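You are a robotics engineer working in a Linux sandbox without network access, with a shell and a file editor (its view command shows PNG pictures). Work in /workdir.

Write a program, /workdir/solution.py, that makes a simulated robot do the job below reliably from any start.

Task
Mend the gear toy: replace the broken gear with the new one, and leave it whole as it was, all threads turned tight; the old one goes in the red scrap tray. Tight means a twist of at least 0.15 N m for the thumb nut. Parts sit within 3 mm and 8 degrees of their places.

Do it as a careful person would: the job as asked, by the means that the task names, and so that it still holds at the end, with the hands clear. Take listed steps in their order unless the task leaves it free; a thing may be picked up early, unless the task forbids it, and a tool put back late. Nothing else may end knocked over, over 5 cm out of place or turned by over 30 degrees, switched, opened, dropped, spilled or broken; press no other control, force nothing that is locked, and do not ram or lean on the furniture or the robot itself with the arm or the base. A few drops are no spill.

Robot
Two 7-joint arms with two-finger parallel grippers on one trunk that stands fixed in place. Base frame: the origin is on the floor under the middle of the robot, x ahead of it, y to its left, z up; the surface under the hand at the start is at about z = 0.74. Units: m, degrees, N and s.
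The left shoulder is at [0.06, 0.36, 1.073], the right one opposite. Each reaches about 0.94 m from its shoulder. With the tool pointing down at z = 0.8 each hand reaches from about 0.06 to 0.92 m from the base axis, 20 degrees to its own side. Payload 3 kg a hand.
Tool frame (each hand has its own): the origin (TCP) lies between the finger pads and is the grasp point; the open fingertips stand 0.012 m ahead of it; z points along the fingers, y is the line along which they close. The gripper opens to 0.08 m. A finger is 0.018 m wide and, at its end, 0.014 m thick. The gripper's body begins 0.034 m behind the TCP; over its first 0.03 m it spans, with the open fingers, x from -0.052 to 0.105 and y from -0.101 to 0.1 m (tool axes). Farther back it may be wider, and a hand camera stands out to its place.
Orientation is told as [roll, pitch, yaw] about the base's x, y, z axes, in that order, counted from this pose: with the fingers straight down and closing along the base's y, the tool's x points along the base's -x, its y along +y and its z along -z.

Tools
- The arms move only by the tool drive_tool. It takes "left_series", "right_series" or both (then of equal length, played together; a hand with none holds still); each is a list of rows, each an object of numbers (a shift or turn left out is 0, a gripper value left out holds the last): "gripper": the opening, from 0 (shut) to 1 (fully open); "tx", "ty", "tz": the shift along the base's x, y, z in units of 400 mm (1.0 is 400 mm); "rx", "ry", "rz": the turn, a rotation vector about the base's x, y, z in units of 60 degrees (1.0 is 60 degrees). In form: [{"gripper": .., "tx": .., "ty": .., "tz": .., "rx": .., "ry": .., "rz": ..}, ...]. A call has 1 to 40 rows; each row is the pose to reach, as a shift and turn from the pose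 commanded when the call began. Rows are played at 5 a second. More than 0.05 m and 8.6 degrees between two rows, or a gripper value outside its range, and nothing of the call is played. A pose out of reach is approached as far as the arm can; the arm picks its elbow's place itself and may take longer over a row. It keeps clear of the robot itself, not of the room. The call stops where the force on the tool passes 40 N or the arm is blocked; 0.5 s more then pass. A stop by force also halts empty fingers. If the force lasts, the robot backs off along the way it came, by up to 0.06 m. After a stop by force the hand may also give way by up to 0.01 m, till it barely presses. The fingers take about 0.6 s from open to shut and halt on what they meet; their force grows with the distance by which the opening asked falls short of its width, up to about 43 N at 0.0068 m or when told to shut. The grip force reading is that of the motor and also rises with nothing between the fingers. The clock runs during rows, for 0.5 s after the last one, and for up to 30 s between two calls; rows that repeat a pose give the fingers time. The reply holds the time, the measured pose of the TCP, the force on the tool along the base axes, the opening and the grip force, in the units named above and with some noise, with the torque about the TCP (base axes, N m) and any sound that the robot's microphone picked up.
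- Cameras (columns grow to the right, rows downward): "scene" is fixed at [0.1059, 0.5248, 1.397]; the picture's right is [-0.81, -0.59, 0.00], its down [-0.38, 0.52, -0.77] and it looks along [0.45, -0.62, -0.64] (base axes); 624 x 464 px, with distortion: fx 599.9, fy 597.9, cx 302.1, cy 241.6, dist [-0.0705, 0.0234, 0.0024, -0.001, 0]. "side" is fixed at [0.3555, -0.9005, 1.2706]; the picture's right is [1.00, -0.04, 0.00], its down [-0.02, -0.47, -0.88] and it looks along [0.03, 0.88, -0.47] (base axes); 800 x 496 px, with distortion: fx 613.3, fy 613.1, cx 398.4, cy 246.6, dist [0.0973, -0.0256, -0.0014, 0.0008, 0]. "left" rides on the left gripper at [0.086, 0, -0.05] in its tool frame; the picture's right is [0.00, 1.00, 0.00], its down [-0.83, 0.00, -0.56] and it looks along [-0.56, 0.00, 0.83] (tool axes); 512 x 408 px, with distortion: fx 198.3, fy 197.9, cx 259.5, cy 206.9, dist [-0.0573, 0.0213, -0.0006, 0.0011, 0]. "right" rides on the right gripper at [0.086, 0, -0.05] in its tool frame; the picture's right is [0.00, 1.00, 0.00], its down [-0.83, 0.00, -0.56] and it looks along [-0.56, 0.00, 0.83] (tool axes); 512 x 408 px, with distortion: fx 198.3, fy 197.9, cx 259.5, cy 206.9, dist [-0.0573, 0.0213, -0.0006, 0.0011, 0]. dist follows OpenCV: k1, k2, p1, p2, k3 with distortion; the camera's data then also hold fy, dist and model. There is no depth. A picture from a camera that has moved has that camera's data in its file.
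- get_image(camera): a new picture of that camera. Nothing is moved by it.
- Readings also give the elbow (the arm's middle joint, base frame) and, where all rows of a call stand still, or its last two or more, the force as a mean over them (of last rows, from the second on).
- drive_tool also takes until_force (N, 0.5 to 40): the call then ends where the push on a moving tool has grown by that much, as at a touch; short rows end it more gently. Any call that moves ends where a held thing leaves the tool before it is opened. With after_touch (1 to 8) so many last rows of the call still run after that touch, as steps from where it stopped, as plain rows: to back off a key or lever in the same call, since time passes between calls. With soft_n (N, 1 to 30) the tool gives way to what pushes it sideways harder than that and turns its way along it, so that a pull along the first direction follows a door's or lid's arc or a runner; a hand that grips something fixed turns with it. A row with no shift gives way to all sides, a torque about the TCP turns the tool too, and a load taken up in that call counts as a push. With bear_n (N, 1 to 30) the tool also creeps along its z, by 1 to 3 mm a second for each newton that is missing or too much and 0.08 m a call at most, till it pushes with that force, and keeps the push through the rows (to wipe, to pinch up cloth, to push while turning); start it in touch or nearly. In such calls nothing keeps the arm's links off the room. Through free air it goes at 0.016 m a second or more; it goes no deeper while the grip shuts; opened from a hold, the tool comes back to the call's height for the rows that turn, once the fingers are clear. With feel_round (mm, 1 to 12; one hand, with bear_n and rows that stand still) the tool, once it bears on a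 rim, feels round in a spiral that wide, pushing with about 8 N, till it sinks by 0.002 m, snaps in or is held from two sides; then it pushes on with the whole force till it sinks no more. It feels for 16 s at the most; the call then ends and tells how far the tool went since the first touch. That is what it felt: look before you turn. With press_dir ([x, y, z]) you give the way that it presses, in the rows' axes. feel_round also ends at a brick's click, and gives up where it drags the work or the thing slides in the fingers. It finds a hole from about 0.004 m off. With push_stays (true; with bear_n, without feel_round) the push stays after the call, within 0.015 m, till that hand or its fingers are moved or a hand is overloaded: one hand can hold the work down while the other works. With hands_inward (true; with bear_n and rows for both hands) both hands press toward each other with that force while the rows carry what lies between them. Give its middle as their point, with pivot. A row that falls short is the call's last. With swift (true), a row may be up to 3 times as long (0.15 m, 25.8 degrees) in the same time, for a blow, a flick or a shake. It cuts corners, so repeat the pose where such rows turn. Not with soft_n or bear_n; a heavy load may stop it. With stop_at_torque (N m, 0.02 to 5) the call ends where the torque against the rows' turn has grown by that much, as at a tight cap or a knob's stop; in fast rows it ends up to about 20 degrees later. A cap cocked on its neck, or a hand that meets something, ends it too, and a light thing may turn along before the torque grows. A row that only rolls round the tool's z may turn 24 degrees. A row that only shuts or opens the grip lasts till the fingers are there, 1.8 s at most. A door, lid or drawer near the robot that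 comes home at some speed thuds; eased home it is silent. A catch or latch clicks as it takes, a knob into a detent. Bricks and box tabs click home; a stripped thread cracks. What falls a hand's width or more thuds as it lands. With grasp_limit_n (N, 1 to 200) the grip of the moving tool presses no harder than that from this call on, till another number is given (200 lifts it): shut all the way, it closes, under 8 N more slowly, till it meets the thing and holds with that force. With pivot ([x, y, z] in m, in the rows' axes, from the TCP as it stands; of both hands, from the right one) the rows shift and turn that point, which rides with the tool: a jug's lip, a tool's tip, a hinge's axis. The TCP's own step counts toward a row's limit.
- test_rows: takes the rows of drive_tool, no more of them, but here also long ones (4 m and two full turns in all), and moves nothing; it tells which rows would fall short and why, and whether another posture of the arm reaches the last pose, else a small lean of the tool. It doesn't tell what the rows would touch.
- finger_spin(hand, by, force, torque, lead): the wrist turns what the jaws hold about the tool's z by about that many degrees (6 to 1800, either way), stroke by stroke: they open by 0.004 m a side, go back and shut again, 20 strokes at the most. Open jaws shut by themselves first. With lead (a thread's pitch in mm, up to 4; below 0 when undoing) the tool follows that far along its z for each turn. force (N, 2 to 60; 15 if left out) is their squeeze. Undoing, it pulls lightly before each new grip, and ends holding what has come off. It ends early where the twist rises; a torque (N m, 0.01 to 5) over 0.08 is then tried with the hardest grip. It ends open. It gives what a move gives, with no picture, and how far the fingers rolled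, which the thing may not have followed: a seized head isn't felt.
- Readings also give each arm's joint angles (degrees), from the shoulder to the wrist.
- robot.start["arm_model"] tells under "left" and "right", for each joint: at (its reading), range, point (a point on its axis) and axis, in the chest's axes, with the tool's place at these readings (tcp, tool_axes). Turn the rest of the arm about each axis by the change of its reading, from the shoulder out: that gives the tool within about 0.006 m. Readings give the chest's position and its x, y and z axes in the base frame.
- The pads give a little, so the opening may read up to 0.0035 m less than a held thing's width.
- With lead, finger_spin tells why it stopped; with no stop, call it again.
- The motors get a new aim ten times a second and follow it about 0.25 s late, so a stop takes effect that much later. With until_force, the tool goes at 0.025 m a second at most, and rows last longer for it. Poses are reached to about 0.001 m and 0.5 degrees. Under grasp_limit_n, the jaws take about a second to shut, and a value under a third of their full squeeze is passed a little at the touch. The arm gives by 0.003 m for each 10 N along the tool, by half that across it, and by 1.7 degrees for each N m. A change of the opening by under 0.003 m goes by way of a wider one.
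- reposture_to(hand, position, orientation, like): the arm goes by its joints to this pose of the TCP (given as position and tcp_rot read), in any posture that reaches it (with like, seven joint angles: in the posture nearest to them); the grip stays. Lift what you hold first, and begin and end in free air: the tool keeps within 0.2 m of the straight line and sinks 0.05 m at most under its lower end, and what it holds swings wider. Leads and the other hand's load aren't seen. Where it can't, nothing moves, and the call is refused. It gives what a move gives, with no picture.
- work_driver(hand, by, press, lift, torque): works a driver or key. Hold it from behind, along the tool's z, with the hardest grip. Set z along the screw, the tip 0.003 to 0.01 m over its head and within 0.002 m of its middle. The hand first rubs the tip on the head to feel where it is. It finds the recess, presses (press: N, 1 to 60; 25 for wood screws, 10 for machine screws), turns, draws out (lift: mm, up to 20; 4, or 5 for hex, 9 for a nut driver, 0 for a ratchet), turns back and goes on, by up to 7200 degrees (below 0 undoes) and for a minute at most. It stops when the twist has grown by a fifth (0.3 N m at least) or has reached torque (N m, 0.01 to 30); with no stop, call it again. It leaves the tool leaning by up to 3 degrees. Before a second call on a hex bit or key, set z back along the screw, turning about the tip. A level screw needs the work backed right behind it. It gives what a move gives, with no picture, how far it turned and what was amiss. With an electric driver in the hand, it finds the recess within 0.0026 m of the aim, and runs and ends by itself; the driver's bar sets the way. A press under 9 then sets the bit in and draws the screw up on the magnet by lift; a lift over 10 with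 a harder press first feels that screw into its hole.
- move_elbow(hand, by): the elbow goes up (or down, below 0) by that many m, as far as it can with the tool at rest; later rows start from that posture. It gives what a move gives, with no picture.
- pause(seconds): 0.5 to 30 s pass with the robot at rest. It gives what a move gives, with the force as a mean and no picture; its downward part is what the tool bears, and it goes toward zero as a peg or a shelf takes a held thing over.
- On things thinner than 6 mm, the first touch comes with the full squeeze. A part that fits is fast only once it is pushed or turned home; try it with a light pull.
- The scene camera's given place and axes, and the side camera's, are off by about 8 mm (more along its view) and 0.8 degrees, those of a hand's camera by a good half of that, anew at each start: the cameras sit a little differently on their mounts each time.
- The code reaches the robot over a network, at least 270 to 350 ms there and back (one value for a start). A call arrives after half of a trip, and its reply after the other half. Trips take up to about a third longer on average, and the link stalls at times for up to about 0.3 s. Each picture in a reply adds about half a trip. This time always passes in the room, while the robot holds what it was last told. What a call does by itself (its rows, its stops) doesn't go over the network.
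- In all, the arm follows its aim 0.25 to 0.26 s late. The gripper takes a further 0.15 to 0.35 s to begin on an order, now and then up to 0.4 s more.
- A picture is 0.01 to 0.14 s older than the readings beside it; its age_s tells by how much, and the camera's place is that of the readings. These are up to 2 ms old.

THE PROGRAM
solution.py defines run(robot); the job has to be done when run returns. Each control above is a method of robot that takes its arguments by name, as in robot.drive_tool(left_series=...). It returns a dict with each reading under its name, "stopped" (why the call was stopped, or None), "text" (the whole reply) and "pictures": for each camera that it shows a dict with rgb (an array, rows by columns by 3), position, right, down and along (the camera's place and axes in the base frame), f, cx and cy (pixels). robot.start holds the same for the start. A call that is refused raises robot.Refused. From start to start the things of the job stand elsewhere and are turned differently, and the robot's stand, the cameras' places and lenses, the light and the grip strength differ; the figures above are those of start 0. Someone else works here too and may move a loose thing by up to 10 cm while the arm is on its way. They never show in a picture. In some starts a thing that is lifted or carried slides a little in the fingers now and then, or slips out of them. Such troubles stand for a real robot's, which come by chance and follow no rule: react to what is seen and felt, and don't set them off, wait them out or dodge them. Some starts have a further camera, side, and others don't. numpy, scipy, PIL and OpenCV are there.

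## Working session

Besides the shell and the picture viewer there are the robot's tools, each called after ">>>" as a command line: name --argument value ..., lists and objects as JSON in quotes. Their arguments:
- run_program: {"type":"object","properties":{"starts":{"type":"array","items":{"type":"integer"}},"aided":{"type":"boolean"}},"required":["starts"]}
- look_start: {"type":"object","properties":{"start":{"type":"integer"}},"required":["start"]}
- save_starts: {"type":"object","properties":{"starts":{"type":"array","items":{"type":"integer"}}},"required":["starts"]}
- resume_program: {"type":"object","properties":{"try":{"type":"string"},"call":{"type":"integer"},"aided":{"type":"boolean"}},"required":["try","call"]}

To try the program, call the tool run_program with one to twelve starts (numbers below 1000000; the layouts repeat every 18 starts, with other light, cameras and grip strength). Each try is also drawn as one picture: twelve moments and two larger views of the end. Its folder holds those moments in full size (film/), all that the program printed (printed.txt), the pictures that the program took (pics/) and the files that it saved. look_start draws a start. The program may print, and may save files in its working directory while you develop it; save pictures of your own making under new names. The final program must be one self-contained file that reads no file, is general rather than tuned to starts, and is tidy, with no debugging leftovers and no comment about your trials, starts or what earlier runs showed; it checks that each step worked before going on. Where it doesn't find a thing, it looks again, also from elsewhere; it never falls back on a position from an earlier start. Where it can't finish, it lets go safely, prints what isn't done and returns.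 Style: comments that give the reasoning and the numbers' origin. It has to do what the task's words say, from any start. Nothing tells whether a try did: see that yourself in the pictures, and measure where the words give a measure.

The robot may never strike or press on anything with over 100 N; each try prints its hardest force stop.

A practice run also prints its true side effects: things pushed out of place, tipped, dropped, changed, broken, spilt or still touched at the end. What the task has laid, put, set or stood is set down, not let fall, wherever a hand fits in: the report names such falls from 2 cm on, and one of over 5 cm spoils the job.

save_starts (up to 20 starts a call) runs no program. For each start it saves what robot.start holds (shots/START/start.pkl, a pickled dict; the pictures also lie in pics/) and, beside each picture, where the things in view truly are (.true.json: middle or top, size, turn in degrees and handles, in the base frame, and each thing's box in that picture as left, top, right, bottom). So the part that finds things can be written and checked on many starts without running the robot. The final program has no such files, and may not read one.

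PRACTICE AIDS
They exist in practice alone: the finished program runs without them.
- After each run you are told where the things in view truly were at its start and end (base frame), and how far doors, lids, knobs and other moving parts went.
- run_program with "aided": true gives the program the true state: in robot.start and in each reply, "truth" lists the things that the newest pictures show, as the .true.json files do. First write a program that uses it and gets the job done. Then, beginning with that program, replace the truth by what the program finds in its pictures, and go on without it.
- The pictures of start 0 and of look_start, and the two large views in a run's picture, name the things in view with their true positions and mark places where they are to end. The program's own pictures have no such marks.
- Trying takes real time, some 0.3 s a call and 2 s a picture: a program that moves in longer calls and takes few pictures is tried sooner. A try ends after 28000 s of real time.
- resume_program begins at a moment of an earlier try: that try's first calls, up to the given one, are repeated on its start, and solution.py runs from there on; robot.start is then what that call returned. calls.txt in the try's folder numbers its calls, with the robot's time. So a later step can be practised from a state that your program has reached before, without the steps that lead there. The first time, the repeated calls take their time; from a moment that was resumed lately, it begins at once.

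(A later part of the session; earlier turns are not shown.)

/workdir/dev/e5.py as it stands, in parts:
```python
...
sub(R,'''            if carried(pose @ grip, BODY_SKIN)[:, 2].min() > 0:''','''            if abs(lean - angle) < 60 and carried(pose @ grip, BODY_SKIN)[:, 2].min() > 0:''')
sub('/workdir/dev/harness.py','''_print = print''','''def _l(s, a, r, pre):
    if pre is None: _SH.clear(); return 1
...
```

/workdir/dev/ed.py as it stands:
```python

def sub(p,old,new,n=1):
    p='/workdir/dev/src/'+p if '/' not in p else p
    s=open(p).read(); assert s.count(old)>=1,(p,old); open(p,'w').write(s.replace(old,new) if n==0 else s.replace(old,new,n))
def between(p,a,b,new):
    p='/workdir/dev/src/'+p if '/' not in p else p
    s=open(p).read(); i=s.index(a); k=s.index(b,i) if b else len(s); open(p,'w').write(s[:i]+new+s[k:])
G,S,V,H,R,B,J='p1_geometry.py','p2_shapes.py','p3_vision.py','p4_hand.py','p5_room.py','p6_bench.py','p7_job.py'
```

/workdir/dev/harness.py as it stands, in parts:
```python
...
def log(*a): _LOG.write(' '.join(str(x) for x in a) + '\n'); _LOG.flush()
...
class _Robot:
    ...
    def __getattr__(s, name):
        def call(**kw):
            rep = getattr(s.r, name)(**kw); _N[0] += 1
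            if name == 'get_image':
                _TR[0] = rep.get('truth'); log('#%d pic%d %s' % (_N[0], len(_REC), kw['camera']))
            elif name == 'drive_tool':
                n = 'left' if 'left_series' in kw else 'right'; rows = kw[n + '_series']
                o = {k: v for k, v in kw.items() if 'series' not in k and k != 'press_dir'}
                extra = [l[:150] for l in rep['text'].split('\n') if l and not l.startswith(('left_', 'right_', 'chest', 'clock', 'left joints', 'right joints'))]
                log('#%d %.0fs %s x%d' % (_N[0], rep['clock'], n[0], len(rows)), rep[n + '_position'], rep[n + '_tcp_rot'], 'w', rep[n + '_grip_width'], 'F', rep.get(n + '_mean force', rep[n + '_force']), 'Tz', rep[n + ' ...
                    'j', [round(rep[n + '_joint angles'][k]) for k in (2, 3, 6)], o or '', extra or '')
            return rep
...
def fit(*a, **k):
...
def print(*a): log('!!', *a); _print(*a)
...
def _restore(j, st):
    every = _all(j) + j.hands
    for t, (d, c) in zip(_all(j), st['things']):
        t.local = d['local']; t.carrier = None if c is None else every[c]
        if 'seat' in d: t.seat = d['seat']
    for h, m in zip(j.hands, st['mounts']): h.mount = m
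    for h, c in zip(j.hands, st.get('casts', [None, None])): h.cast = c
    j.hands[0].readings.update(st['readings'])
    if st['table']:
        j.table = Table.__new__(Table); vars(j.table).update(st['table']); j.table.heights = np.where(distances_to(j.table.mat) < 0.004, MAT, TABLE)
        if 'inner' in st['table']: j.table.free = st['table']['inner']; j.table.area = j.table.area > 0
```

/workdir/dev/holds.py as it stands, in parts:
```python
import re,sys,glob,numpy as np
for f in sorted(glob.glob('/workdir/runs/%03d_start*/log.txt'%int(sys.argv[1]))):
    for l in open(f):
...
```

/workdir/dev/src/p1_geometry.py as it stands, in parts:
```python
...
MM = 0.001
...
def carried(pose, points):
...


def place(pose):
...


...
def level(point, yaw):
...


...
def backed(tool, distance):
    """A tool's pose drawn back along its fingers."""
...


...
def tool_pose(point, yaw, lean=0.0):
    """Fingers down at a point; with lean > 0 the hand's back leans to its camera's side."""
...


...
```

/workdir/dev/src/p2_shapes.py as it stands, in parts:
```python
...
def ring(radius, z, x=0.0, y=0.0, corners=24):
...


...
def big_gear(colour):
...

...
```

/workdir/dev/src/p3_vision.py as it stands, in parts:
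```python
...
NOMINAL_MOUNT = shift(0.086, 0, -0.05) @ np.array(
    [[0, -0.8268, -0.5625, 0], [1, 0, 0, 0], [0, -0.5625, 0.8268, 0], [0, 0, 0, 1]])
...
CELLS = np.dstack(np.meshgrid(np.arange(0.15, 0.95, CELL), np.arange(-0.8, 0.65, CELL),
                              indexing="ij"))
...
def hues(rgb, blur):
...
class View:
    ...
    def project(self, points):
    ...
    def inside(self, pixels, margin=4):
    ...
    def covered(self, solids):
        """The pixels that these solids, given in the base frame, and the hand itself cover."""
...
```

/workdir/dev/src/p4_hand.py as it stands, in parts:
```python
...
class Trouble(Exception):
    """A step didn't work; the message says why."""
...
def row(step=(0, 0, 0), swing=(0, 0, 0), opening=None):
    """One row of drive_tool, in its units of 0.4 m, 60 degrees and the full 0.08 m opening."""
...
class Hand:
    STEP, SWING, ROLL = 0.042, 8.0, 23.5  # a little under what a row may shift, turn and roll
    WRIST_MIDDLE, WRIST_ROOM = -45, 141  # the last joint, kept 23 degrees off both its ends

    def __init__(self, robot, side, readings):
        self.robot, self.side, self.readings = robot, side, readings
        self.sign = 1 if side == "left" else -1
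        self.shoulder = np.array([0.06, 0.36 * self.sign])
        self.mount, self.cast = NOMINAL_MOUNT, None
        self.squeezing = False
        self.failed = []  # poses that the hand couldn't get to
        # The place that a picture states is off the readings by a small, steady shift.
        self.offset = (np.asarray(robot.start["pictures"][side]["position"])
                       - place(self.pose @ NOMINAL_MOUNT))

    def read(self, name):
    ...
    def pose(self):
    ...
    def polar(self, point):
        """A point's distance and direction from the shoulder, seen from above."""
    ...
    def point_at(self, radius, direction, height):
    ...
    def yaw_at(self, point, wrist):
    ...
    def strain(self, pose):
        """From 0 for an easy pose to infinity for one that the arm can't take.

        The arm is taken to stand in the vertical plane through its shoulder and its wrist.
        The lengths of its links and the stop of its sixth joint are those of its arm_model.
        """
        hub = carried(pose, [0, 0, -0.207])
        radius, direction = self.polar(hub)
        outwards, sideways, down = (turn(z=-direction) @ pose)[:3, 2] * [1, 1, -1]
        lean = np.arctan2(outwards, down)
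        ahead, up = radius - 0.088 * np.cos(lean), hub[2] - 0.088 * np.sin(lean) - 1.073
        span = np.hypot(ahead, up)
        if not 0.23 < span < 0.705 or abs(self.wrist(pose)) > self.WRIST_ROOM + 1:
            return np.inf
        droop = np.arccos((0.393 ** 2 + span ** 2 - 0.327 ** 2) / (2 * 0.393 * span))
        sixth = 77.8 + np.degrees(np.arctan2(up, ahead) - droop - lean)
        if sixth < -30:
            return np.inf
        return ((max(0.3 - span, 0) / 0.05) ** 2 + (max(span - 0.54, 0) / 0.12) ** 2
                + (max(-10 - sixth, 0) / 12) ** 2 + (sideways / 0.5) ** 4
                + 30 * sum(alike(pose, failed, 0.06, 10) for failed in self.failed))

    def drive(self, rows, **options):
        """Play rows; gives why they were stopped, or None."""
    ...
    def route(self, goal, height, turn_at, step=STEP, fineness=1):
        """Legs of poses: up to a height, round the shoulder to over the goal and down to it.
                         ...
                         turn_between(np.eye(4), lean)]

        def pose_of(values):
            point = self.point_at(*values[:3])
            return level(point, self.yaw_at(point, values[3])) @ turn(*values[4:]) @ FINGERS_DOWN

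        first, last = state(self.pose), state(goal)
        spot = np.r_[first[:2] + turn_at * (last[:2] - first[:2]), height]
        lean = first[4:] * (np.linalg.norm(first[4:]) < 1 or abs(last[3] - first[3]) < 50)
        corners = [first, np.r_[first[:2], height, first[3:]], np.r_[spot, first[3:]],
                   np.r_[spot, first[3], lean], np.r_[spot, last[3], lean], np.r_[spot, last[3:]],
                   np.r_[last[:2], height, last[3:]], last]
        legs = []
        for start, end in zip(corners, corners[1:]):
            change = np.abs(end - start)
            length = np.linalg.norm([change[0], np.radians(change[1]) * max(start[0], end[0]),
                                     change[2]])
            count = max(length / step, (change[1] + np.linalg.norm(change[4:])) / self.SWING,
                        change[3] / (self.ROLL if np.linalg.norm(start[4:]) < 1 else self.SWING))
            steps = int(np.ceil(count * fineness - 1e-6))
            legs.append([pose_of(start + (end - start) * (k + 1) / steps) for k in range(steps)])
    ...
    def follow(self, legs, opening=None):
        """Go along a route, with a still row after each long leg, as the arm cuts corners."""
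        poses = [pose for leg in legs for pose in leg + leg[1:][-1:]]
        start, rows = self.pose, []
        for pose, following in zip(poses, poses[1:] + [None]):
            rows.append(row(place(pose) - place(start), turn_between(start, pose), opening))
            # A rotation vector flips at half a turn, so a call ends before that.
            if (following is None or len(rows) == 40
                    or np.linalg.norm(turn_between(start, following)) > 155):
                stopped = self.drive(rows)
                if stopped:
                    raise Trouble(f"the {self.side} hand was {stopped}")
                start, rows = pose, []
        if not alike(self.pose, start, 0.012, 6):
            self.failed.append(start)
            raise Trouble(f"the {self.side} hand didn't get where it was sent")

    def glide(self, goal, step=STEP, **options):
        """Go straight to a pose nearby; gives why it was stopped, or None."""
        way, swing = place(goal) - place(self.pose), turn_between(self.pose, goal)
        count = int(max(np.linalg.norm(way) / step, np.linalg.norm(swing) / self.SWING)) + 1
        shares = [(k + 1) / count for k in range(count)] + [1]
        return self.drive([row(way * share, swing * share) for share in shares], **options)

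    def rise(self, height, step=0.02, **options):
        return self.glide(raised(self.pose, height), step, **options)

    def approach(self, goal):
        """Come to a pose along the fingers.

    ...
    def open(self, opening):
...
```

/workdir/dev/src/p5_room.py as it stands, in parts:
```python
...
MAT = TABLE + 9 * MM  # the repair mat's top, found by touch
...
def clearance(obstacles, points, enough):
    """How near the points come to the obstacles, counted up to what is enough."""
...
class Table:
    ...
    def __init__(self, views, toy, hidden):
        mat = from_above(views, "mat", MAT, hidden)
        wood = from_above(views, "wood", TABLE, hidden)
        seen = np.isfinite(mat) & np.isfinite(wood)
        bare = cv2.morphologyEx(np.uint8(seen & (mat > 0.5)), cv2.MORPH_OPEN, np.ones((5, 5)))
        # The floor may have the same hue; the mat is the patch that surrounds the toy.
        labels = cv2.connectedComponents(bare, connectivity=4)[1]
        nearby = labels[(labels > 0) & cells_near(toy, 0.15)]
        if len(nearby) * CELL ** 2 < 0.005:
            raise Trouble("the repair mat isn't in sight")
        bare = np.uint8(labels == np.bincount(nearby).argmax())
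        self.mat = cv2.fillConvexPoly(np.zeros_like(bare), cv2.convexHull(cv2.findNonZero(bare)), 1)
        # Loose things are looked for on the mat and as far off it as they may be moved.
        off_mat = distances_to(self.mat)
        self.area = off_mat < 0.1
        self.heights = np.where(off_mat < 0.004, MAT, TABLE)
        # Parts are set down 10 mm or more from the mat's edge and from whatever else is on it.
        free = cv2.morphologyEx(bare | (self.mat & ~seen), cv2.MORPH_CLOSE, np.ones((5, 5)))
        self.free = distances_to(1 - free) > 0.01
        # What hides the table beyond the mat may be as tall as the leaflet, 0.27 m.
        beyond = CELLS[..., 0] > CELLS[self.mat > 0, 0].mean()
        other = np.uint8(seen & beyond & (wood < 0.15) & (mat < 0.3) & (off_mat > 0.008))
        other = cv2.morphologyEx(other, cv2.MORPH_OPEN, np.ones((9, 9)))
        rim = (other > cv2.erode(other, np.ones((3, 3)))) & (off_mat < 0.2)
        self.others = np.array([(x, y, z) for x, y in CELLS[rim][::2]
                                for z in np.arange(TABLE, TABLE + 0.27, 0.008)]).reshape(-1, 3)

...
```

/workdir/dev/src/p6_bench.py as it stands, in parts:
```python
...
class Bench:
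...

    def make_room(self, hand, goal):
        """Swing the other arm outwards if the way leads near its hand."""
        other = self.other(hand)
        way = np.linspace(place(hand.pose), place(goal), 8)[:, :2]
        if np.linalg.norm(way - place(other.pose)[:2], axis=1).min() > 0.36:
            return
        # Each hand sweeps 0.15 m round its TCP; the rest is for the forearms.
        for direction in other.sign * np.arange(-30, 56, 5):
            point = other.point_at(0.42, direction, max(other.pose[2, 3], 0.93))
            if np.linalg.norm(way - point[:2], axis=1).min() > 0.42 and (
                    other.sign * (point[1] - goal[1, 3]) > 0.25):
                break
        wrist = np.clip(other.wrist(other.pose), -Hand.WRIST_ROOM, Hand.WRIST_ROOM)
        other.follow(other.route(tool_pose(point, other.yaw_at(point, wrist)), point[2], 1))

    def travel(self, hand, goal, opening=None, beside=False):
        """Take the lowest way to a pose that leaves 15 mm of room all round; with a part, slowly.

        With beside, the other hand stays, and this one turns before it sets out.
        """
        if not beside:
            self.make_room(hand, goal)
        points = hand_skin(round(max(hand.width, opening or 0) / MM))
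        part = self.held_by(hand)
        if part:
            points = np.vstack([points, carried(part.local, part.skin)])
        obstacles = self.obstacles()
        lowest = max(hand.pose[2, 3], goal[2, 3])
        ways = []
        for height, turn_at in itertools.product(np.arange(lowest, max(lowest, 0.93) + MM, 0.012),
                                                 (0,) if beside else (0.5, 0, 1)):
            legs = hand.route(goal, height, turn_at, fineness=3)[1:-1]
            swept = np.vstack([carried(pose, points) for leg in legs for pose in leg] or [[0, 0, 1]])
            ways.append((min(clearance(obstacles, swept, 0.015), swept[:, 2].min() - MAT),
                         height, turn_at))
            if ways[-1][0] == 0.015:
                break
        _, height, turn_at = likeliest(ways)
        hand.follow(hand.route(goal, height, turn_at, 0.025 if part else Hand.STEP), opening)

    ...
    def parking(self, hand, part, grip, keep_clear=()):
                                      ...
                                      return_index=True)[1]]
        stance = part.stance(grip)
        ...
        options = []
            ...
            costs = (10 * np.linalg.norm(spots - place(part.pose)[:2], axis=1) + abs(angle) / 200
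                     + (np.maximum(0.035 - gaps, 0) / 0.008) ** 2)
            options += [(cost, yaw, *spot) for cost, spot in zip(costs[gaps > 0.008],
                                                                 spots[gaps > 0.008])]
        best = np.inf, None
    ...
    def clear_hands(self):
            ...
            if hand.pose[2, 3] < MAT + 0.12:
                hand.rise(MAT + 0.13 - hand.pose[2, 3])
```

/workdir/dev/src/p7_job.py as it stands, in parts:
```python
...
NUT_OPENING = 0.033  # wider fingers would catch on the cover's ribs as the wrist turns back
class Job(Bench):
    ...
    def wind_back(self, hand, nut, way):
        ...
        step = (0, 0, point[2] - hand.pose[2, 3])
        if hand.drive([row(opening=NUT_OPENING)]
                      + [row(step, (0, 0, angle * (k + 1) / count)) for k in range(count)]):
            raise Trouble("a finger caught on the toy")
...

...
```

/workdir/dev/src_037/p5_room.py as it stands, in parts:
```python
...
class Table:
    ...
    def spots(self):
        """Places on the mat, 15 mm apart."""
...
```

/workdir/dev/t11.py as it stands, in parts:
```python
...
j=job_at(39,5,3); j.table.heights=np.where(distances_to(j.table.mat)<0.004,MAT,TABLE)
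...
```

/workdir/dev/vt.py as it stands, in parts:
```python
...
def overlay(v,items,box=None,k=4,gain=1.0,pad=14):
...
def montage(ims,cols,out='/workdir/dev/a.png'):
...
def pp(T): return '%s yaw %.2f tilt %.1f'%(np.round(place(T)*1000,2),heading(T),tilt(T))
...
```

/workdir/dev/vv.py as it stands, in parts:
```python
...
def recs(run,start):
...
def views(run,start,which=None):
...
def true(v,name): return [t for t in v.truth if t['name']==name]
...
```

```bash
cd /workdir; cp -r dev/src dev/src_040; cat > /tmp/e1.py <<'EOF'
exec(open('/workdir/dev/ed.py').read())
sub(J,'''        if hand.drive([row(opening=NUT_OPENING)]
''','''        if hand.drive([row(opening=NUT_OPENING), row(step)]
''')
sub(H,'''        lean = first[4:] * (np.linalg.norm(first[4:]) < 1 or abs(last[3] - first[3]) < 50)
        corners = [first, np.r_[first[:2], height, first[3:]], np.r_[spot, first[3:]],
                   np.r_[spot, first[3], lean], np.r_[spot, last[3], lean], np.r_[spot, last[3:]],
                   np.r_[last[:2], height, last[3:]], last]
''','''        lean = last[4:] * (abs(last[3] - first[3]) < 50)
        if np.linalg.norm(first[4:]) < 1:
            lean = first[4:]
        corners = [first, np.r_[first[:2], height, first[3:]], np.r_[spot, first[3], lean],
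                   np.r_[spot, last[3], lean], np.r_[spot, last[3:]],
                   np.r_[last[:2], height, last[3:]], last]
''')
sub(H,'''        self.failed = []  # poses that the hand couldn't get to
''','''        self.failed = []  # poses that the hand couldn't get to
        self.stuck = False
''')
sub(H,'''        hub = carried(pose, [0, 0, -0.207])
        radius, direction = self.polar(hub)
''','''        hub = place(backed(pose, self.HUB))
        radius, direction = self.polar(hub)
        across = np.linalg.norm(hub[:2] - self.shoulder * [1, -1])  # to the other arm's root
''')
sub(H,'''        if not 0.23 < span < 0.705 or abs(self.wrist(pose)) > self.WRIST_ROOM + 1:
''','''        if not 0.23 < span < 0.705 or abs(self.wrist(pose)) > self.WRIST_ROOM + 1 or across < 0.28:
''')
sub(H,'''                + (max(-10 - sixth, 0) / 12) ** 2 + (sideways / 0.5) ** 4
''','''                + (max(-10 - sixth, 0) / 12) ** 2 + (sideways / 0.5) ** 4
                + (max(0.42 - across, 0) / 0.06) ** 2
''')
sub(H,'''    WRIST_MIDDLE, WRIST_ROOM''','''    HUB = 0.207  # from the TCP back to where the wrist's axes meet
    WRIST_MIDDLE, WRIST_ROOM''')
sub(H,'''            self.failed.append(start)
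            raise Trouble(f"the {self.side} hand didn't get where it was sent")
''','''            self.failed.append(start)
            self.stuck = True
            raise Trouble(f"the {self.side} hand didn't get where it was sent")

    def go_home(self):
        """Go back by the joints to the pose and posture of the start, which is in free air."""
        position, orientation, like = (list(self.robot.start[f"{self.side}_{name}"])
                                       for name in ("position", "tcp_rot", "joint angles"))
        self.stuck = False
        try:
            self.readings.update(self.robot.reposture_to(hand=self.side, position=position,
                                                         orientation=orientation, like=like))
        except self.robot.Refused as refusal:
            print(f"The {self.side} arm stays as it is: {refusal}")
''')
between(B,'    def make_room(self, hand, goal):','    def travel(self','''    def make_room(self, hand, goal):
        """Swing the other arm outwards if the way of the hand or its wrist leads near it."""
        other = self.other(hand)
        way = np.vstack([np.linspace(place(backed(hand.pose, back)), place(backed(goal, back)), 8)
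                         for back in (0, Hand.HUB)])[:, :2]
        if np.linalg.norm(way - place(other.pose)[:2], axis=1).min() > 0.36:
            return
        # Each hand sweeps 0.15 m round its TCP; the rest is for the forearms.
        for direction in other.sign * np.arange(-30, 56, 5):
            point = other.point_at(0.42, direction, max(other.pose[2, 3], 0.93))
            if np.linalg.norm(way - point[:2], axis=1).min() > 0.42 and (
                    other.sign * (point[1] - goal[1, 3]) > 0.25):
                break
        wrist = np.clip(other.wrist(other.pose), -Hand.WRIST_ROOM, Hand.WRIST_ROOM)
        other.follow(other.route(tool_pose(point, other.yaw_at(point, wrist)), point[2], 1))

''')
sub(B,'''            legs = hand.route(goal, height, turn_at, fineness=3)[1:-1]
            swept = np.vstack([carried(pose, points) for leg in legs for pose in leg] or [[0, 0, 1]])
            ways.append((min(clearance(obstacles, swept, 0.015), swept[:, 2].min() - MAT),
                         height, turn_at))
            if ways[-1][0] == 0.015:
                break
''','''            poses = sum(hand.route(goal, height, turn_at, fineness=3)[1:-1], [])
            swept = np.vstack([carried(pose, points) for pose in poses] or [[0, 0, 1]])
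            room = min(clearance(obstacles, swept, 0.015), swept[:, 2].min() - MAT)
            beyond = any(np.isinf(hand.strain(pose)) for pose in poses[::3])
            ways.append((room - 0.01 * beyond, height, turn_at))
            if ways[-1][0] == 0.015:
                break
''')
sub(B,'''                hand.rise(MAT + 0.13 - hand.pose[2, 3])
''','''                hand.rise(MAT + 0.13 - hand.pose[2, 3])
        for hand in self.hands:
            if hand.stuck:
                self.other(hand).go_home()
                hand.go_home()
''')
sub(B,'''                     + (np.maximum(0.035 - gaps, 0) / 0.008) ** 2)
''','''                     + (np.maximum(0.035 - gaps, 0) / 0.008) ** 2
                     + (np.maximum(self.table.front + 0.1 - spots[:, 0], 0) / 0.05) ** 2)
''')
sub(R,'''        # Loose things are looked''','''        self.front = CELLS[self.mat > 0, 0].min()  # what falls near it may roll off the table
        # Loose things are looked''')
sub('/workdir/dev/harness.py',"        if 'inner' in st['table']","        j.table.front = CELLS[j.table.mat > 0, 0].min()\n        if 'inner' in st['table']")
sub('/workdir/dev/harness.py',"            elif name == 'drive_tool':","            elif name == 'reposture_to': log('#%d' % _N[0], 'reposture', kw['hand'], rep[kw['hand'] + '_position'])\n            elif name == 'drive_tool':")
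EOF
python3 /tmp/e1.py; python3 dev/t11.py 2>&1 | tail -25 | cut -c1-200; grep -H "   lie" runs/040_*/log.txt | sed 's/runs\/040_//; s/\/log.txt//' | cut -c1-210 | awk -F: '{print}' | grep "gear" | head -40
```

```text
flower wheel 46 200 right lean part -35 world 11 h 34 w 21 awk 0.2 resid 0 park 0.7 0.1s 0.6s
flower wheel 150 0 right lean part 105 world -45 h 4 w 14 awk 4.0 resid 74 park 1.5 0.5s 0.5s
flower wheel 150 100 left lean part -153 world -3 h 4 w 14 awk 0.9 resid 94 park 5.6 0.3s 4.2s
flower wheel 150 200 left lean part -125 world 25 h 6 w 14 awk 3.5 resid 68 park 5.3 0.5s 4.7s
crank 44 0 right lean part 13 world -31 h 30 w 21 awk 1.3 resid 0 park 1.5 1.5s 2.0s
crank 44 100 left lean part -54 world -10 h 30 w 21 awk 0.8 resid 0 park 5.2 0.8s 7.3s
crank 44 200 right lean part -33 world 11 h 30 w 21 awk 0.4 resid 0 park 1.2 1.5s 1.9s
crank side 0 right lean part -86 world 4 h 42 w 15 awk 4.7 resid 26 park 2.2 0.9s 3.5s
crank side 100 right lean part 45 world -45 h 42 w 14 awk 19.5 resid 6 park 4.2 2.1s 6.1s
crank side 200 left lean part -65 world 25 h 30 w 43 awk 20.7 resid 6 park 5.4 1.5s 6.6s
crank 143 0 right lean part -118 world 25 h 4 w 21 awk 0.1 resid 66 park 3.8 2.6s 8.2s
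crank 143 100 left lean part -139 world 4 h 6 w 21 awk 0.2 resid 80 park 5.4 1.6s 7.5s
crank 143 200 right lean part -125 world 18 h 20 w 21 awk 0.8 resid 66 park 2.9 1.7s 5.1s
thumb nut 90 0 right lean part 45 world -45 h 6 w 25 awk 17.3 resid 22 park 7.3 0.6s 16.4s
thumb nut 90 100 right lean part 45 world -45 h 12 w 25 awk 22.3 resid 20 park 2.4 0.4s 3.3s
thumb nut 90 200 left lean part -65 world 25 h 12 w 25 awk 4.9 resid 20 park 4.4 0.4s 4.4s
thumb nut 180 0 right lean part -162 world 18 h 4 w 25 awk 18.2 resid 116 park 2.5 0.6s 5.7s
thumb nut 180 100 left lean part 163 world -17 h 4 w 25 awk 5.7 resid 138 park 3.1 0.4s 6.5s
thumb nut 180 200 right lean part -162 world 18 h 4 w 25 awk 9.9 resid 116 park 2.4 0.4s 4.2s
new gear 20 0 right lean part -0 world -5 h 14 w 17 awk 2.9 resid 0 park 0.8 0.5s 0.5s
new gear 20 100 right lean part 24 world 4 h 18 w 17 awk 0.5 resid 0 park 2.3 0.4s 2.2s
new gear 20 200 right lean part -0 world 14 h 14 w 17 awk 1.5 resid 0 park 0.7 0.5s 0.3s
new gear 141 0 right lean part -116 world 25 h 8 w 53 awk 19.8 resid 60 park 4.1 0.4s 4.4s
new gear 141 100 left lean part -116 world 25 h 8 w 53 awk 20.0 resid 60 park 5.6 0.5s 6.3s
new gear 141 200 left lean part -116 world 25 h 10 w 53 awk 7.4 resid 58 park 5.3 0.7s 3.6s
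start0:   lie new gear 0.19 0.23 0.23 0.37 0.21 0.21 0.37 -> 0.37 (580.3 -402.3 748.0 y15.7 t21.9) near (580.9 -402.4 749.0 y-19.3 t0.0) TRUE [0.584, -0.402] y-8.0 t20 z[0.739, 0.778]
start10:   lie new gear 0.15 0.21 0.19 0.15 0.18 0.22 0.21 -> 0.24 (496.5 -320.8 749.0 y12.4 t0.0) near (494.4 -329.2 749.0 y0.9 t0.0) TRUE [0.496, -0.321] y-10.0 t0 z[0.749, 0.769]
start10:   lie new gear 0.00 0.19 0.19 0.20 0.21 0.18 0.27 -> 0.27 (496.6 -320.8 749.0 y12.3 t0.0) near (495.0 -320.0 749.0 y0.0 t0.0) TRUE [0.496, -0.321] y-10.0 t0 z[0.749, 0.769]
start11:   lie new gear 0.21 0.21 0.15 0.18 0.18 0.16 0.28 -> 0.32 (409.5 -60.3 749.0 y2.4 t0.0) near (410.3 -55.9 749.0 y34.1 t0.0) TRUE [0.409, -0.061] y70.0 t0 z[0.749, 0.769]
start12:   lie new gear 0.19 0.23 0.00 0.19 0.18 0.21 0.22 -> 0.25 (468.1 -313.4 749.0 y11.5 t0.0) near (466.4 -317.2 749.0 y18.9 t0.0) TRUE [0.468, -0.313] y-169.0 t0 z[0.749, 0.769]
start12:   lie new gear 0.20 0.15 0.14 0.22 0.17 0.21 0.26 -> 0.30 (467.8 -313.4 749.0 y11.2 t0.0) near (469.4 -318.3 749.0 y24.6 t0.0) TRUE [0.468, -0.313] y-169.0 t0 z[0.749, 0.769]
start13:   lie new gear 0.17 0.19 0.20 0.16 0.19 0.14 0.19 -> 0.22 (593.7 -359.2 749.0 y2.4 t0.0) near (592.0 -359.5 749.0 y-1.8 t0.0) TRUE [0.594, -0.359] y2.0 t0 z[0.749, 0.769]
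start13:   lie new gear 0.27 0.16 0.19 0.18 0.31 0.30 0.31 -> 0.35 (593.8 -359.1 749.0 y2.3 t0.0) near (583.9 -380.1 749.0 y6.0 t0.0) TRUE [0.594, -0.359] y2.0 t0 z[0.749, 0.769]
start13:   lie new gear 0.10 0.10 0.13 0.10 0.14 0.10 0.09 -> 0.14 (439.0 -275.4 806.8 y176.8 t41.5) near (461.0 -275.9 749.0 y1.9 t0.0) TRUE [0.446, -0.273] y2.0 t0 z[0.808, 0.828]
start13:   lie new gear 0.11 0.11 0.11 0.11 0.09 0.11 0.07 -> 0.11 (436.2 -275.0 807.9 y-142.5 t46.2) near (467.9 -266.0 749.0 y3.9 t0.0) TRUE [0.446, -0.273] y2.0 t0 z[0.808, 0.828]
start13:   lie new gear 0.10 0.00 0.11 0.16 0.09 0.17 0.06 -> 0.17 (445.7 -274.2 810.0 y-141.7 t116.1) near (443.1 -234.6 749.0 y4.3 t0.0) TRUE [0.446, -0.273] y2.0 t0 z[0.808, 0.828]
start13:   lie new gear 0.13 0.12 0.17 0.16 0.17 0.10 0.05 -> 0.17 (431.8 -271.3 805.6 y152.6 t91.0) near (469.9 -302.0 749.0 y-6.9 t0.0) TRUE [0.446, -0.273] y2.0 t0 z[0.808, 0.828]
start13:   lie new gear 0.10 0.12 0.10 0.09 0.08 0.09 0.08 -> 0.12 (431.1 -276.0 811.6 y-144.4 t135.9) near (460.0 -275.4 749.0 y-0.6 t0.0) TRUE [0.446, -0.273] y2.0 t0 z[0.808, 0.828]
start13:   lie new gear 0.11 0.10 0.10 0.10 0.11 0.11 0.04 -> 0.11 (431.0 -269.3 812.1 y133.5 t94.5) near (468.3 -266.0 749.0 y9.7 t0.0) TRUE [0.446, -0.273] y2.0 t0 z[0.808, 0.828]
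start13:   lie new gear 0.14 0.15 0.11 0.15 0.00 0.10 0.07 -> 0.15 (449.3 -270.4 809.7 y-145.2 t131.8) near (438.0 -237.1 749.0 y-0.9 t0.0) TRUE [0.446, -0.273] y2.0 t0 z[0.808, 0.828]
start13:   lie new gear 0.17 0.00 0.14 0.14 0.16 0.16 0.06 -> 0.17 (430.1 -272.2 807.4 y-177.6 t105.8) near (470.7 -301.7 749.0 y-9.1 t0.0) TRUE [0.446, -0.273] y2.0 t0 z[0.808, 0.828]
start13:   lie new gear 0.12 0.13 0.11 0.12 0.10 0.14 0.08 -> 0.14 (438.4 -277.0 806.9 y-134.3 t49.3) near (460.9 -276.5 749.0 y1.1 t0.0) TRUE [0.446, -0.273] y2.0 t0 z[0.808, 0.828]
start13:   lie new gear 0.11 0.10 0.13 0.10 0.12 0.10 0.00 -> 0.13 (434.7 -273.8 805.7 y-88.1 t70.8) near (468.5 -266.4 749.0 y4.3 t0.0) TRUE [0.446, -0.273] y2.0 t0 z[0.808, 0.828]
start13:   lie new gear 0.17 0.14 0.11 0.10 0.10 0.13 0.04 -> 0.17 (448.8 -277.2 810.7 y-112.5 t131.7) near (440.0 -235.0 749.0 y0.0 t0.0) TRUE [0.446, -0.273] y2.0 t0 z[0.808, 0.828]
start13:   lie new gear 0.14 0.00 0.12 0.12 0.12 0.13 0.06 -> 0.14 (430.8 -272.2 809.1 y-171.8 t111.1) near (471.1 -301.8 749.0 y-8.5 t0.0) TRUE [0.446, -0.273] y2.0 t0 z[0.808, 0.828]
start13:   lie new gear 0.10 0.11 0.11 0.15 0.10 0.14 0.08 -> 0.15 (438.6 -275.6 806.9 y176.2 t40.9) near (460.3 -275.8 749.0 y1.1 t0.0) TRUE [0.446, -0.273] y2.0 t0 z[0.808, 0.828]
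start13:   lie new gear 0.11 0.11 0.11 0.11 0.11 0.11 0.06 -> 0.11 (436.2 -275.4 808.5 y-143.7 t45.9) near (469.4 -266.0 749.0 y7.5 t0.0) TRUE [0.446, -0.273] y2.0 t0 z[0.808, 0.828]
start13:   lie new gear 0.13 0.15 0.17 0.15 0.13 0.14 0.00 -> 0.17 (445.0 -272.1 816.0 y-151.0 t128.5) near (439.0 -236.3 749.0 y-3.0 t0.0) TRUE [0.446, -0.273] y2.0 t0 z[0.808, 0.828]
start13:   lie new gear 0.12 0.12 0.14 0.09 0.14 0.10 0.00 -> 0.14 (451.3 -283.5 823.9 y53.2 t152.8) near (442.4 -343.3 749.0 y10.2 t0.0) TRUE [0.446, -0.273] y2.0 t0 z[0.808, 0.828]
start13:   lie new gear 0.10 0.12 0.12 0.13 0.13 0.12 0.06 -> 0.13 (430.8 -273.1 808.1 y-170.3 t109.5) near (475.0 -295.0 749.0 y0.0 t0.0) TRUE [0.446, -0.273] y2.0 t0 z[0.808, 0.828]
start13:   lie new gear 0.11 0.13 0.12 0.12 0.10 0.09 0.09 -> 0.13 (433.6 -280.9 810.2 y-81.5 t114.2) near (460.0 -275.6 749.0 y-0.8 t0.0) TRUE [0.446, -0.273] y2.0 t0 z[0.808, 0.828]
start13:   lie new gear 0.12 0.10 0.11 0.15 0.07 0.12 0.05 -> 0.15 (436.9 -277.0 804.8 y-140.8 t45.4) near (466.6 -266.0 749.0 y2.7 t0.0) TRUE [0.446, -0.273] y2.0 t0 z[0.808, 0.828]
start13:   lie new gear 0.19 0.11 0.11 0.14 0.14 0.10 0.06 -> 0.19 (445.6 -272.2 816.0 y-90.0 t126.6) near (443.0 -233.8 749.0 y6.2 t0.0) TRUE [0.446, -0.273] y2.0 t0 z[0.808, 0.828]
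start13:   lie new gear 0.12 0.09 0.11 0.11 0.09 0.09 0.00 -> 0.12 (450.3 -283.0 824.5 y42.2 t131.9) near (443.9 -344.5 749.0 y-1.7 t0.0) TRUE [0.446, -0.273] y2.0 t0 z[0.808, 0.828]
start13:   lie new gear 0.11 0.16 0.14 0.13 0.14 0.14 0.00 -> 0.16 (430.2 -272.2 807.6 y177.0 t103.5) near (468.9 -302.3 749.0 y3.5 t0.0) TRUE [0.446, -0.273] y2.0 t0 z[0.808, 0.828]
start13:   lie new gear 0.09 0.11 0.10 0.11 0.08 0.11 0.00 -> 0.11 (430.8 -276.7 812.2 y-151.4 t133.4) near (459.6 -274.6 749.0 y-1.7 t0.0) TRUE [0.446, -0.273] y2.0 t0 z[0.808, 0.828]
start13:   lie new gear 0.10 0.08 0.10 0.00 0.11 0.11 0.00 -> 0.11 (439.2 -274.5 805.9 y177.5 t35.5) near (465.0 -264.6 749.0 y3.9 t0.0) TRUE [0.446, -0.273] y2.0 t0 z[0.808, 0.828]
start13:   lie new gear 0.17 0.14 0.00 0.18 0.14 0.17 0.06 -> 0.18 (448.0 -263.5 799.6 y-99.7 t56.8) near (440.0 -237.5 749.0 y0.0 t0.0) TRUE [0.446, -0.273] y2.0 t0 z[0.808, 0.828]
start13:   lie new gear 0.16 0.16 0.14 0.12 0.19 0.15 0.04 -> 0.19 (439.2 -265.7 807.6 y-6.8 t97.5) near (475.0 -297.5 749.0 y0.0 t0.0) TRUE [0.446, -0.273] y2.0 t0 z[0.808, 0.828]
start13:   lie new gear 0.12 0.11 0.11 0.10 0.14 0.15 0.00 -> 0.15 (437.2 -280.0 811.3 y-107.6 t124.1) near (460.6 -276.0 749.0 y1.2 t0.0) TRUE [0.446, -0.273] y2.0 t0 z[0.808, 0.828]
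start13:   lie new gear 0.10 0.10 0.10 0.12 0.13 0.10 0.05 -> 0.13 (436.6 -275.7 804.1 y-139.8 t45.0) near (466.5 -265.1 749.0 y6.4 t0.0) TRUE [0.446, -0.273] y2.0 t0 z[0.808, 0.828]
start13:   lie new gear 0.13 0.09 0.09 0.15 0.09 0.09 0.00 -> 0.15 (454.5 -274.2 809.3 y-84.2 t113.0) near (440.3 -236.5 749.0 y-3.7 t0.0) TRUE [0.446, -0.273] y2.0 t0 z[0.808, 0.828]
start13:   lie new gear 0.18 0.12 0.11 0.13 0.11 0.16 0.06 -> 0.18 (430.7 -272.9 808.2 y-169.9 t103.9) near (470.1 -301.9 749.0 y-31.4 t0.0) TRUE [0.446, -0.273] y2.0 t0 z[0.808, 0.828]
start13:   lie new gear 0.11 0.13 0.12 0.10 0.17 0.09 0.00 -> 0.17 (437.7 -278.0 805.7 y-139.8 t50.1) near (460.3 -276.6 749.0 y-0.5 t0.0) TRUE [0.446, -0.273] y2.0 t0 z[0.808, 0.828]
start13:   lie new gear 0.12 0.10 0.09 0.10 0.14 0.11 0.07 -> 0.14 (439.8 -272.4 803.6 y-107.0 t53.9) near (465.7 -265.1 749.0 y0.1 t0.0) TRUE [0.446, -0.273] y2.0 t0 z[0.808, 0.828]
```

```bash
cd /workdir; sed -n '/def overlay/,$p' dev/vt.py | head -24; cat > dev/liesets.py <<'EOF'
import re
def liesets(run,s):
    out=[];pics=[];last=None
    for l in open(f'/workdir/runs/{run:03d}_start{s}/log.txt'):
        m=re.match(r'#\d+ pic(\d+) (\w+)',l)
        if m: pics.append((int(m[1]),m[2]))
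        elif l.startswith('   lie'):
            name=re.match(r'   lie ([a-z ]+?) [\d]',l)[1]
            near=[float(x) for x in re.search(r'near \((\S+) (\S+) (\S+) y(\S+) ',l).groups()]
            res=[float(x) for x in re.search(r'-> (\S+) \((\S+) (\S+) (\S+) y(\S+) t(\S+)\)',l).groups()]
            t=re.search(r'TRUE \[(\S+), (\S+)\] y(\S+) t(\S+) z\[(\S+), (\S+)\]',l)
            out.append(dict(name=name,pics=[p for p,_ in pics[-3:]],near=near,res=res,true=t and [float(x) for x in t.groups()]))
            pics=[]
        elif l.startswith(('   measure','   hold','   recognise','   mount')): pics=[]
    return out
EOF
python3 - <<'EOF'
exec(open('/workdir/dev/liesets.py').read())
for s in (0,3,4,6,12,13):
    seen=set()
    for d in liesets(40,s):
        k=(d['name'],tuple(d['true'] or ()))
        if k in seen: continue
        seen.add(k); print(s,d['name'][:6],d['pics'],'res',d['res'][0],d['res'][3],d['res'][5],'true',d['true'])
EOF
```

```text
def overlay(v,items,box=None,k=4,gain=1.0,pad=14):
    E=[e for sh,T in items for e in v.outline(sh,T)]
    if box is None:
        P=np.vstack([e[2] for e in E]); box=np.r_[np.maximum(P.min(0)-pad,0),P.max(0)+pad].astype(int)
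    im=np.clip(v.rgb[box[1]:box[3],box[0]:box[2],::-1]*gain,0,255).astype(np.uint8)
    if k>50: k=k/max(im.shape[:2])
    im=cv2.resize(im,None,fx=k,fy=k,interpolation=cv2.INTER_CUBIC)
    for c,_,px,n in E:
        for p in (px-box[:2]+0.5)*k-0.5: cv2.circle(im,tuple(np.round(p*8).astype(int)),7,(255,255,0),-1,cv2.LINE_AA,3)
    cv2.putText(im,getattr(v,'name',''),(4,14),0,0.5,(0,255,255),1)
    return im
def montage(ims,cols,out='/workdir/dev/a.png'):
    h=max(i.shape[0] for i in ims); w=max(i.shape[1] for i in ims)
    ims=[np.pad(i,((0,h-i.shape[0]),(0,w-i.shape[1]),(0,0))) for i in ims]
    while len(ims)%cols: ims.append(np.zeros_like(ims[0]))
    cv2.imwrite(out,np.vstack([np.hstack(ims[i:i+cols]) for i in range(0,len(ims),cols)]))
def pp(T): return '%s yaw %.2f tilt %.1f'%(np.round(place(T)*1000,2),heading(T),tilt(T))
def pm(M):
    k=inverse(NOMINAL_MOUNT)@M; return np.round(np.r_[place(k)/MM,turn_between(np.eye(4),k)],2)
from scipy.spatial import cKDTree
def shapefit(build,th,items,mounts=(),iters=(4,3,2,2),verbose=True):
    """th: dict name->(value,sigma). items: [ [views,pose,spread,extra(th)->shape or None] ]; mounts: list of lists of views sharing a free mount"""
    names=list(th); x0=[th[n][0] for n in names]; sg=[th[n][1] for n in names]
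    for it in items: x0+=[0]*6; sg+=list(it[2])
0 new ge [8, 9, 10] res 0.37 748.0 21.9 true [0.584, -0.402, -8.0, 20.0, 0.739, 0.778]
3 new ge [8, 9, 10] res 0.3 749.0 0.0 true [0.468, -0.34, 55.0, 0.0, 0.749, 0.769]
3 crank [21, 22, 23] res 0.65 778.9 93.6 true [0.501, -0.131, -85.0, 93.0, 0.745, 0.794]
3 flower [29, 30, 31] res 1.07 749.0 0.0 true [0.459, -0.453, -84.0, 0.0, 0.749, 0.787]
3 new ge [34, 35, 36] res 0.26 749.0 0.0 true [0.47, -0.336, 55.0, 0.0, 0.749, 0.769]
3 flower [39, 40, 41] res 0.57 832.9 139.0 true [0.441, -0.198, -73.0, 41.0, 0.771, 0.861]
3 flower [44, 45, 46] res 0.49 833.0 138.9 true [0.441, -0.198, -72.0, 41.0, 0.771, 0.861]
3 new ge [57, 58, 59] res 0.38 749.0 0.0 true [0.457, -0.346, 55.0, 0.0, 0.749, 0.769]
3 flower [62, 63, 64] res 1.09 749.0 0.0 true [0.549, -0.223, -50.0, 0.0, 0.749, 0.787]
3 new ge [67, 68, 69] res 0.33 749.0 0.0 true [0.467, -0.357, 55.0, 0.0, 0.749, 0.769]
3 flower [72, 73, 74] res 1.09 749.0 0.0 true [0.542, -0.196, -50.0, 0.0, 0.749, 0.787]
3 new ge [77, 78, 79] res 0.39 749.0 0.0 true [0.466, -0.347, 55.0, 0.0, 0.749, 0.769]
3 flower [82, 83, 84] res 1.09 749.0 0.0 true [0.542, -0.21, -50.0, 0.0, 0.749, 0.787]
3 new ge [87, 88, 89] res 0.38 749.0 0.0 true [0.456, -0.343, 55.0, 0.0, 0.749, 0.769]
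3 flower [92, 93, 94] res 0.64 836.9 156.5 true [0.439, -0.228, -41.0, 24.0, 0.782, 0.851]
3 flower [97, 98, 99] res 0.17 840.0 155.8 true [0.439, -0.227, -41.0, 24.0, 0.781, 0.851]
3 flower [117, 118, 119] res 0.12 808.1 64.2 true [0.44, -0.226, -41.0, 24.0, 0.781, 0.851]
3 flower [159, 160, 161] res 0.19 841.5 155.1 true [0.44, -0.225, -41.0, 25.0, 0.781, 0.852]
3 flower [174, 175, 176] res 0.13 809.1 61.8 true [0.44, -0.225, -41.0, 26.0, 0.781, 0.852]
4 new ge [8, 9, 10] res 0.24 749.0 0.0 true [0.397, -0.242, 35.0, 0.0, 0.749, 0.769]
4 crank [52, 53, 54] res 0.82 755.5 42.3 true [0.325, 0.013, -24.0, 42.0, 0.733, 0.798]
4 flower [60, 61, 62] res 1.07 749.0 0.0 true [0.487, -0.3, -50.0, 0.0, 0.749, 0.787]
6 new ge [8, 9, 10] res 0.42 749.0 0.0 true [0.417, -0.183, 124.0, 0.0, 0.749, 0.769]
6 crank [22, 23, 24] res 0.87 755.4 41.1 true [0.397, 0.153, -107.0, 42.0, 0.733, 0.798]
12 new ge [8, 9, 10] res 0.25 749.0 0.0 true [0.468, -0.313, -169.0, 0.0, 0.749, 0.769]
12 flower [26, 27, 28] res 0.67 749.6 32.2 true [0.411, -0.23, 81.0, 147.0, 0.734, 0.806]
12 crank [34, 35, 36] res 0.7 777.0 149.6 true [0.409, -0.104, -173.0, 149.0, 0.732, 0.794]
12 crank [41, 42, 43] res 0.61 776.7 164.5 true [0.293, -0.036, -168.0, 164.0, 0.732, 0.786]
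12 flower [84, 85, 86] res 0.67 832.1 179.3 true [0.483, -0.096, 79.0, 180.0, 0.794, 0.832]
12 flower [89, 90, 91] res 0.67 831.9 179.5 true [0.483, -0.097, 79.0, 180.0, 0.794, 0.832]
12 flower [104, 105, 106] res 0.66 832.3 179.5 true [0.483, -0.099, 79.0, 180.0, 0.794, 0.832]
12 flower [109, 110, 111] res 0.66 831.9 179.5 true [0.483, -0.098, 78.0, 180.0, 0.794, 0.832]
12 flower [114, 115, 116] res 0.65 831.8 179.2 true [0.483, -0.099, 78.0, 180.0, 0.794, 0.832]
13 new ge [8, 9, 10] res 0.22 749.0 0.0 true [0.594, -0.359, 2.0, 0.0, 0.749, 0.769]
13 flower [26, 27, 28] res 1.09 749.0 0.0 true [0.558, -0.438, -67.0, 0.0, 0.749, 0.787]
13 crank [31, 32, 33] res 0.9 749.0 0.0 true [0.334, -0.038, -66.0, 0.0, 0.749, 0.793]
13 flower [36, 37, 38] res 1.08 749.0 0.0 true [0.555, -0.434, -67.0, 0.0, 0.749, 0.787]
13 new ge [41, 42, 43] res 0.14 806.8 41.5 true [0.446, -0.273, 2.0, 0.0, 0.808, 0.828]
```

```bash
cd /workdir; cat > /tmp/a.py <<'EOF'
exec(open('/workdir/dev/vv.py').read()); exec(open('/workdir/dev/liesets.py').read())
ims=[]
for s,pics,z in ((13,[8,9,10],None),(13,[41,42,43],0.808)):
    d=[d for d in liesets(40,s) if d['pics']==pics][0]
    vs=[v for v in views(40,s,pics) if v]
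    sh=big_gear('orange')
    T=level((d['true'][0],d['true'][1],d['true'][4]),d['true'][2])
    T,share=fit(vs,sh,T,(30,30,0,0,0,30)); print(pp(T),share,[round(fit([v],sh,T,(30,30,0,0,0,30))[1],2) for v in vs])
    for v in vs: ims.append(overlay(v,[(sh,T)],k=330,pad=10))
montage(ims,3)
EOF
python3 /tmp/a.py
```

```text
[ 593.74 -359.18  749.  ] yaw 2.43 tilt 0.0 0.18806230383637965 [0.16, 0.31, 0.08]
[ 445.59 -273.19  808.  ] yaw 1.75 tilt 0.0 0.5729173319355622 [0.34, 0.84, 0.47]
```

View /workdir/dev/a.png

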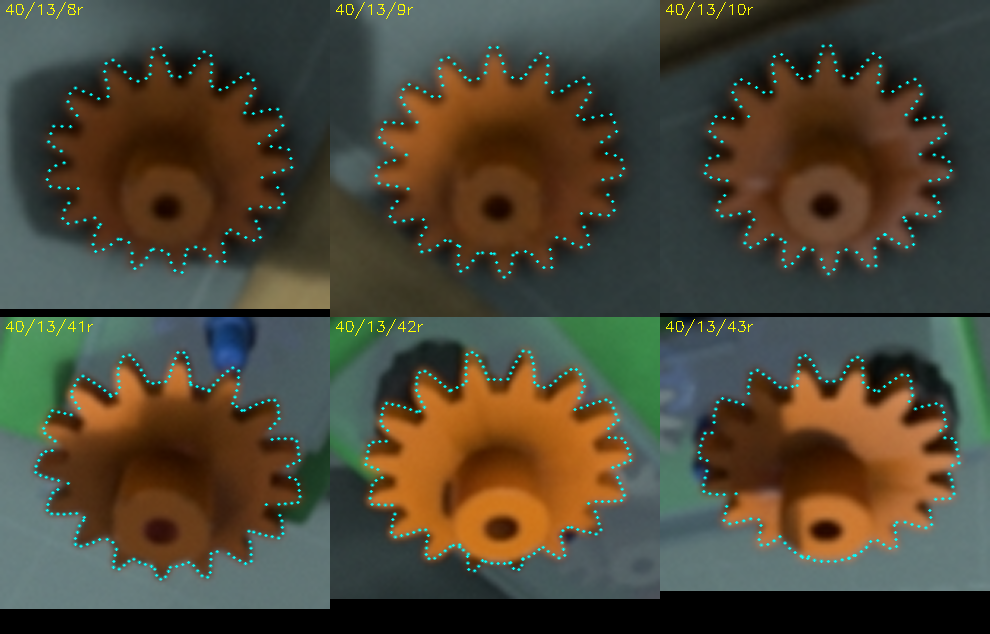

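```bash
cd /workdir; cat > /tmp/a.py <<'EOF'
exec(open('/workdir/dev/vv.py').read())
import matplotlib; matplotlib.use('Agg')
EOF
python3 /tmp/a.py 2>&1 | tail -1; cat > /tmp/a.py <<'EOF'
exec(open('/workdir/dev/vv.py').read())
runs=[(40,s) for s in (0,3,4,6,10,11,12,13,17)]+[(39,s) for s in (1,2,5,9)]+[(38,15)]
for run,s in runs:
    P=[]
    R_=recs(run,s); which=[i for i,r in enumerate(R_) if any(t['name']=='new gear' and t['tilt']==0 and t['foot_top_z'][0]<0.751 for t in r['truth'] or [])][:14]
    for v in views(run,s,which):
        if not v: continue
        t=true(v,'new gear')[0]; T=level((*t['centre'][:2],MAT),0)
        if np.linalg.norm(place(v.camera)-place(T))>0.25 or v.mount is NOMINAL_MOUNT: continue
        pts=np.vstack([ring(r,5.6) for r in (13,16,19)])*MM
        px=v.project(carried(T,pts)); ok=v.inside(px); px=np.round(px[ok]).astype(int)
        if ok.mean()<1: continue
        c=v.covered([])[px[:,1],px[:,0]]
        if c.any(): continue
        P.append(hues(v.rgb,0.6)[px[:,1],px[:,0]])
    if P:
        P=np.vstack(P); print(run,s,len(P),np.round(np.percentile(P,[5,50,95],axis=0).T,2).tolist())
        ALL=P if 'ALL' not in globals() else np.vstack([ALL,P])
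for b in (-1.6,-1.3,-1.0,-0.7,-0.5,-0.3):
    m=abs(ALL[:,1]-b)<0.12; print(b,m.mean().round(2),np.round(np.percentile(ALL[m,0],[5,50,95]),2))
EOF
python3 /tmp/a.py
```

```text
ModuleNotFoundError: No module named 'matplotlib'
40 3 288 [[0.37, 0.57, 0.68], [-1.29, -0.83, -0.26]]
40 4 288 [[0.44, 0.59, 0.72], [-1.1, -0.74, -0.33]]
40 6 360 [[0.4, 0.57, 0.73], [-1.35, -0.85, -0.28]]
40 10 288 [[0.38, 0.58, 0.69], [-1.17, -0.76, -0.27]]
40 11 216 [[0.4, 0.56, 0.65], [-1.14, -0.77, -0.27]]
40 12 288 [[0.37, 0.61, 0.71], [-1.11, -0.79, -0.22]]
40 13 288 [[0.41, 0.57, 0.66], [-1.19, -0.77, -0.34]]
40 17 360 [[0.2, 0.55, 0.65], [-1.25, -0.87, -0.23]]
39 1 144 [[0.48, 0.56, 0.72], [-1.69, -0.98, -0.68]]
39 2 144 [[0.48, 0.55, 0.66], [-1.36, -0.73, -0.51]]
39 5 72 [[0.45, 0.54, 0.68], [-1.43, -0.59, -0.34]]
39 9 72 [[0.46, 0.54, 0.73], [-1.48, -0.62, -0.37]]
38 15 72 [[0.49, 0.61, 0.78], [-1.25, -0.86, -0.63]]
-1.6 0.01 [0.64 0.69 0.87]
-1.3 0.07 [0.2  0.63 0.78]
-1.0 0.25 [0.53 0.59 0.71]
-0.7 0.31 [0.5  0.57 0.65]
-0.5 0.13 [0.42 0.5  0.59]
-0.3 0.13 [0.33 0.41 0.5 ]
```

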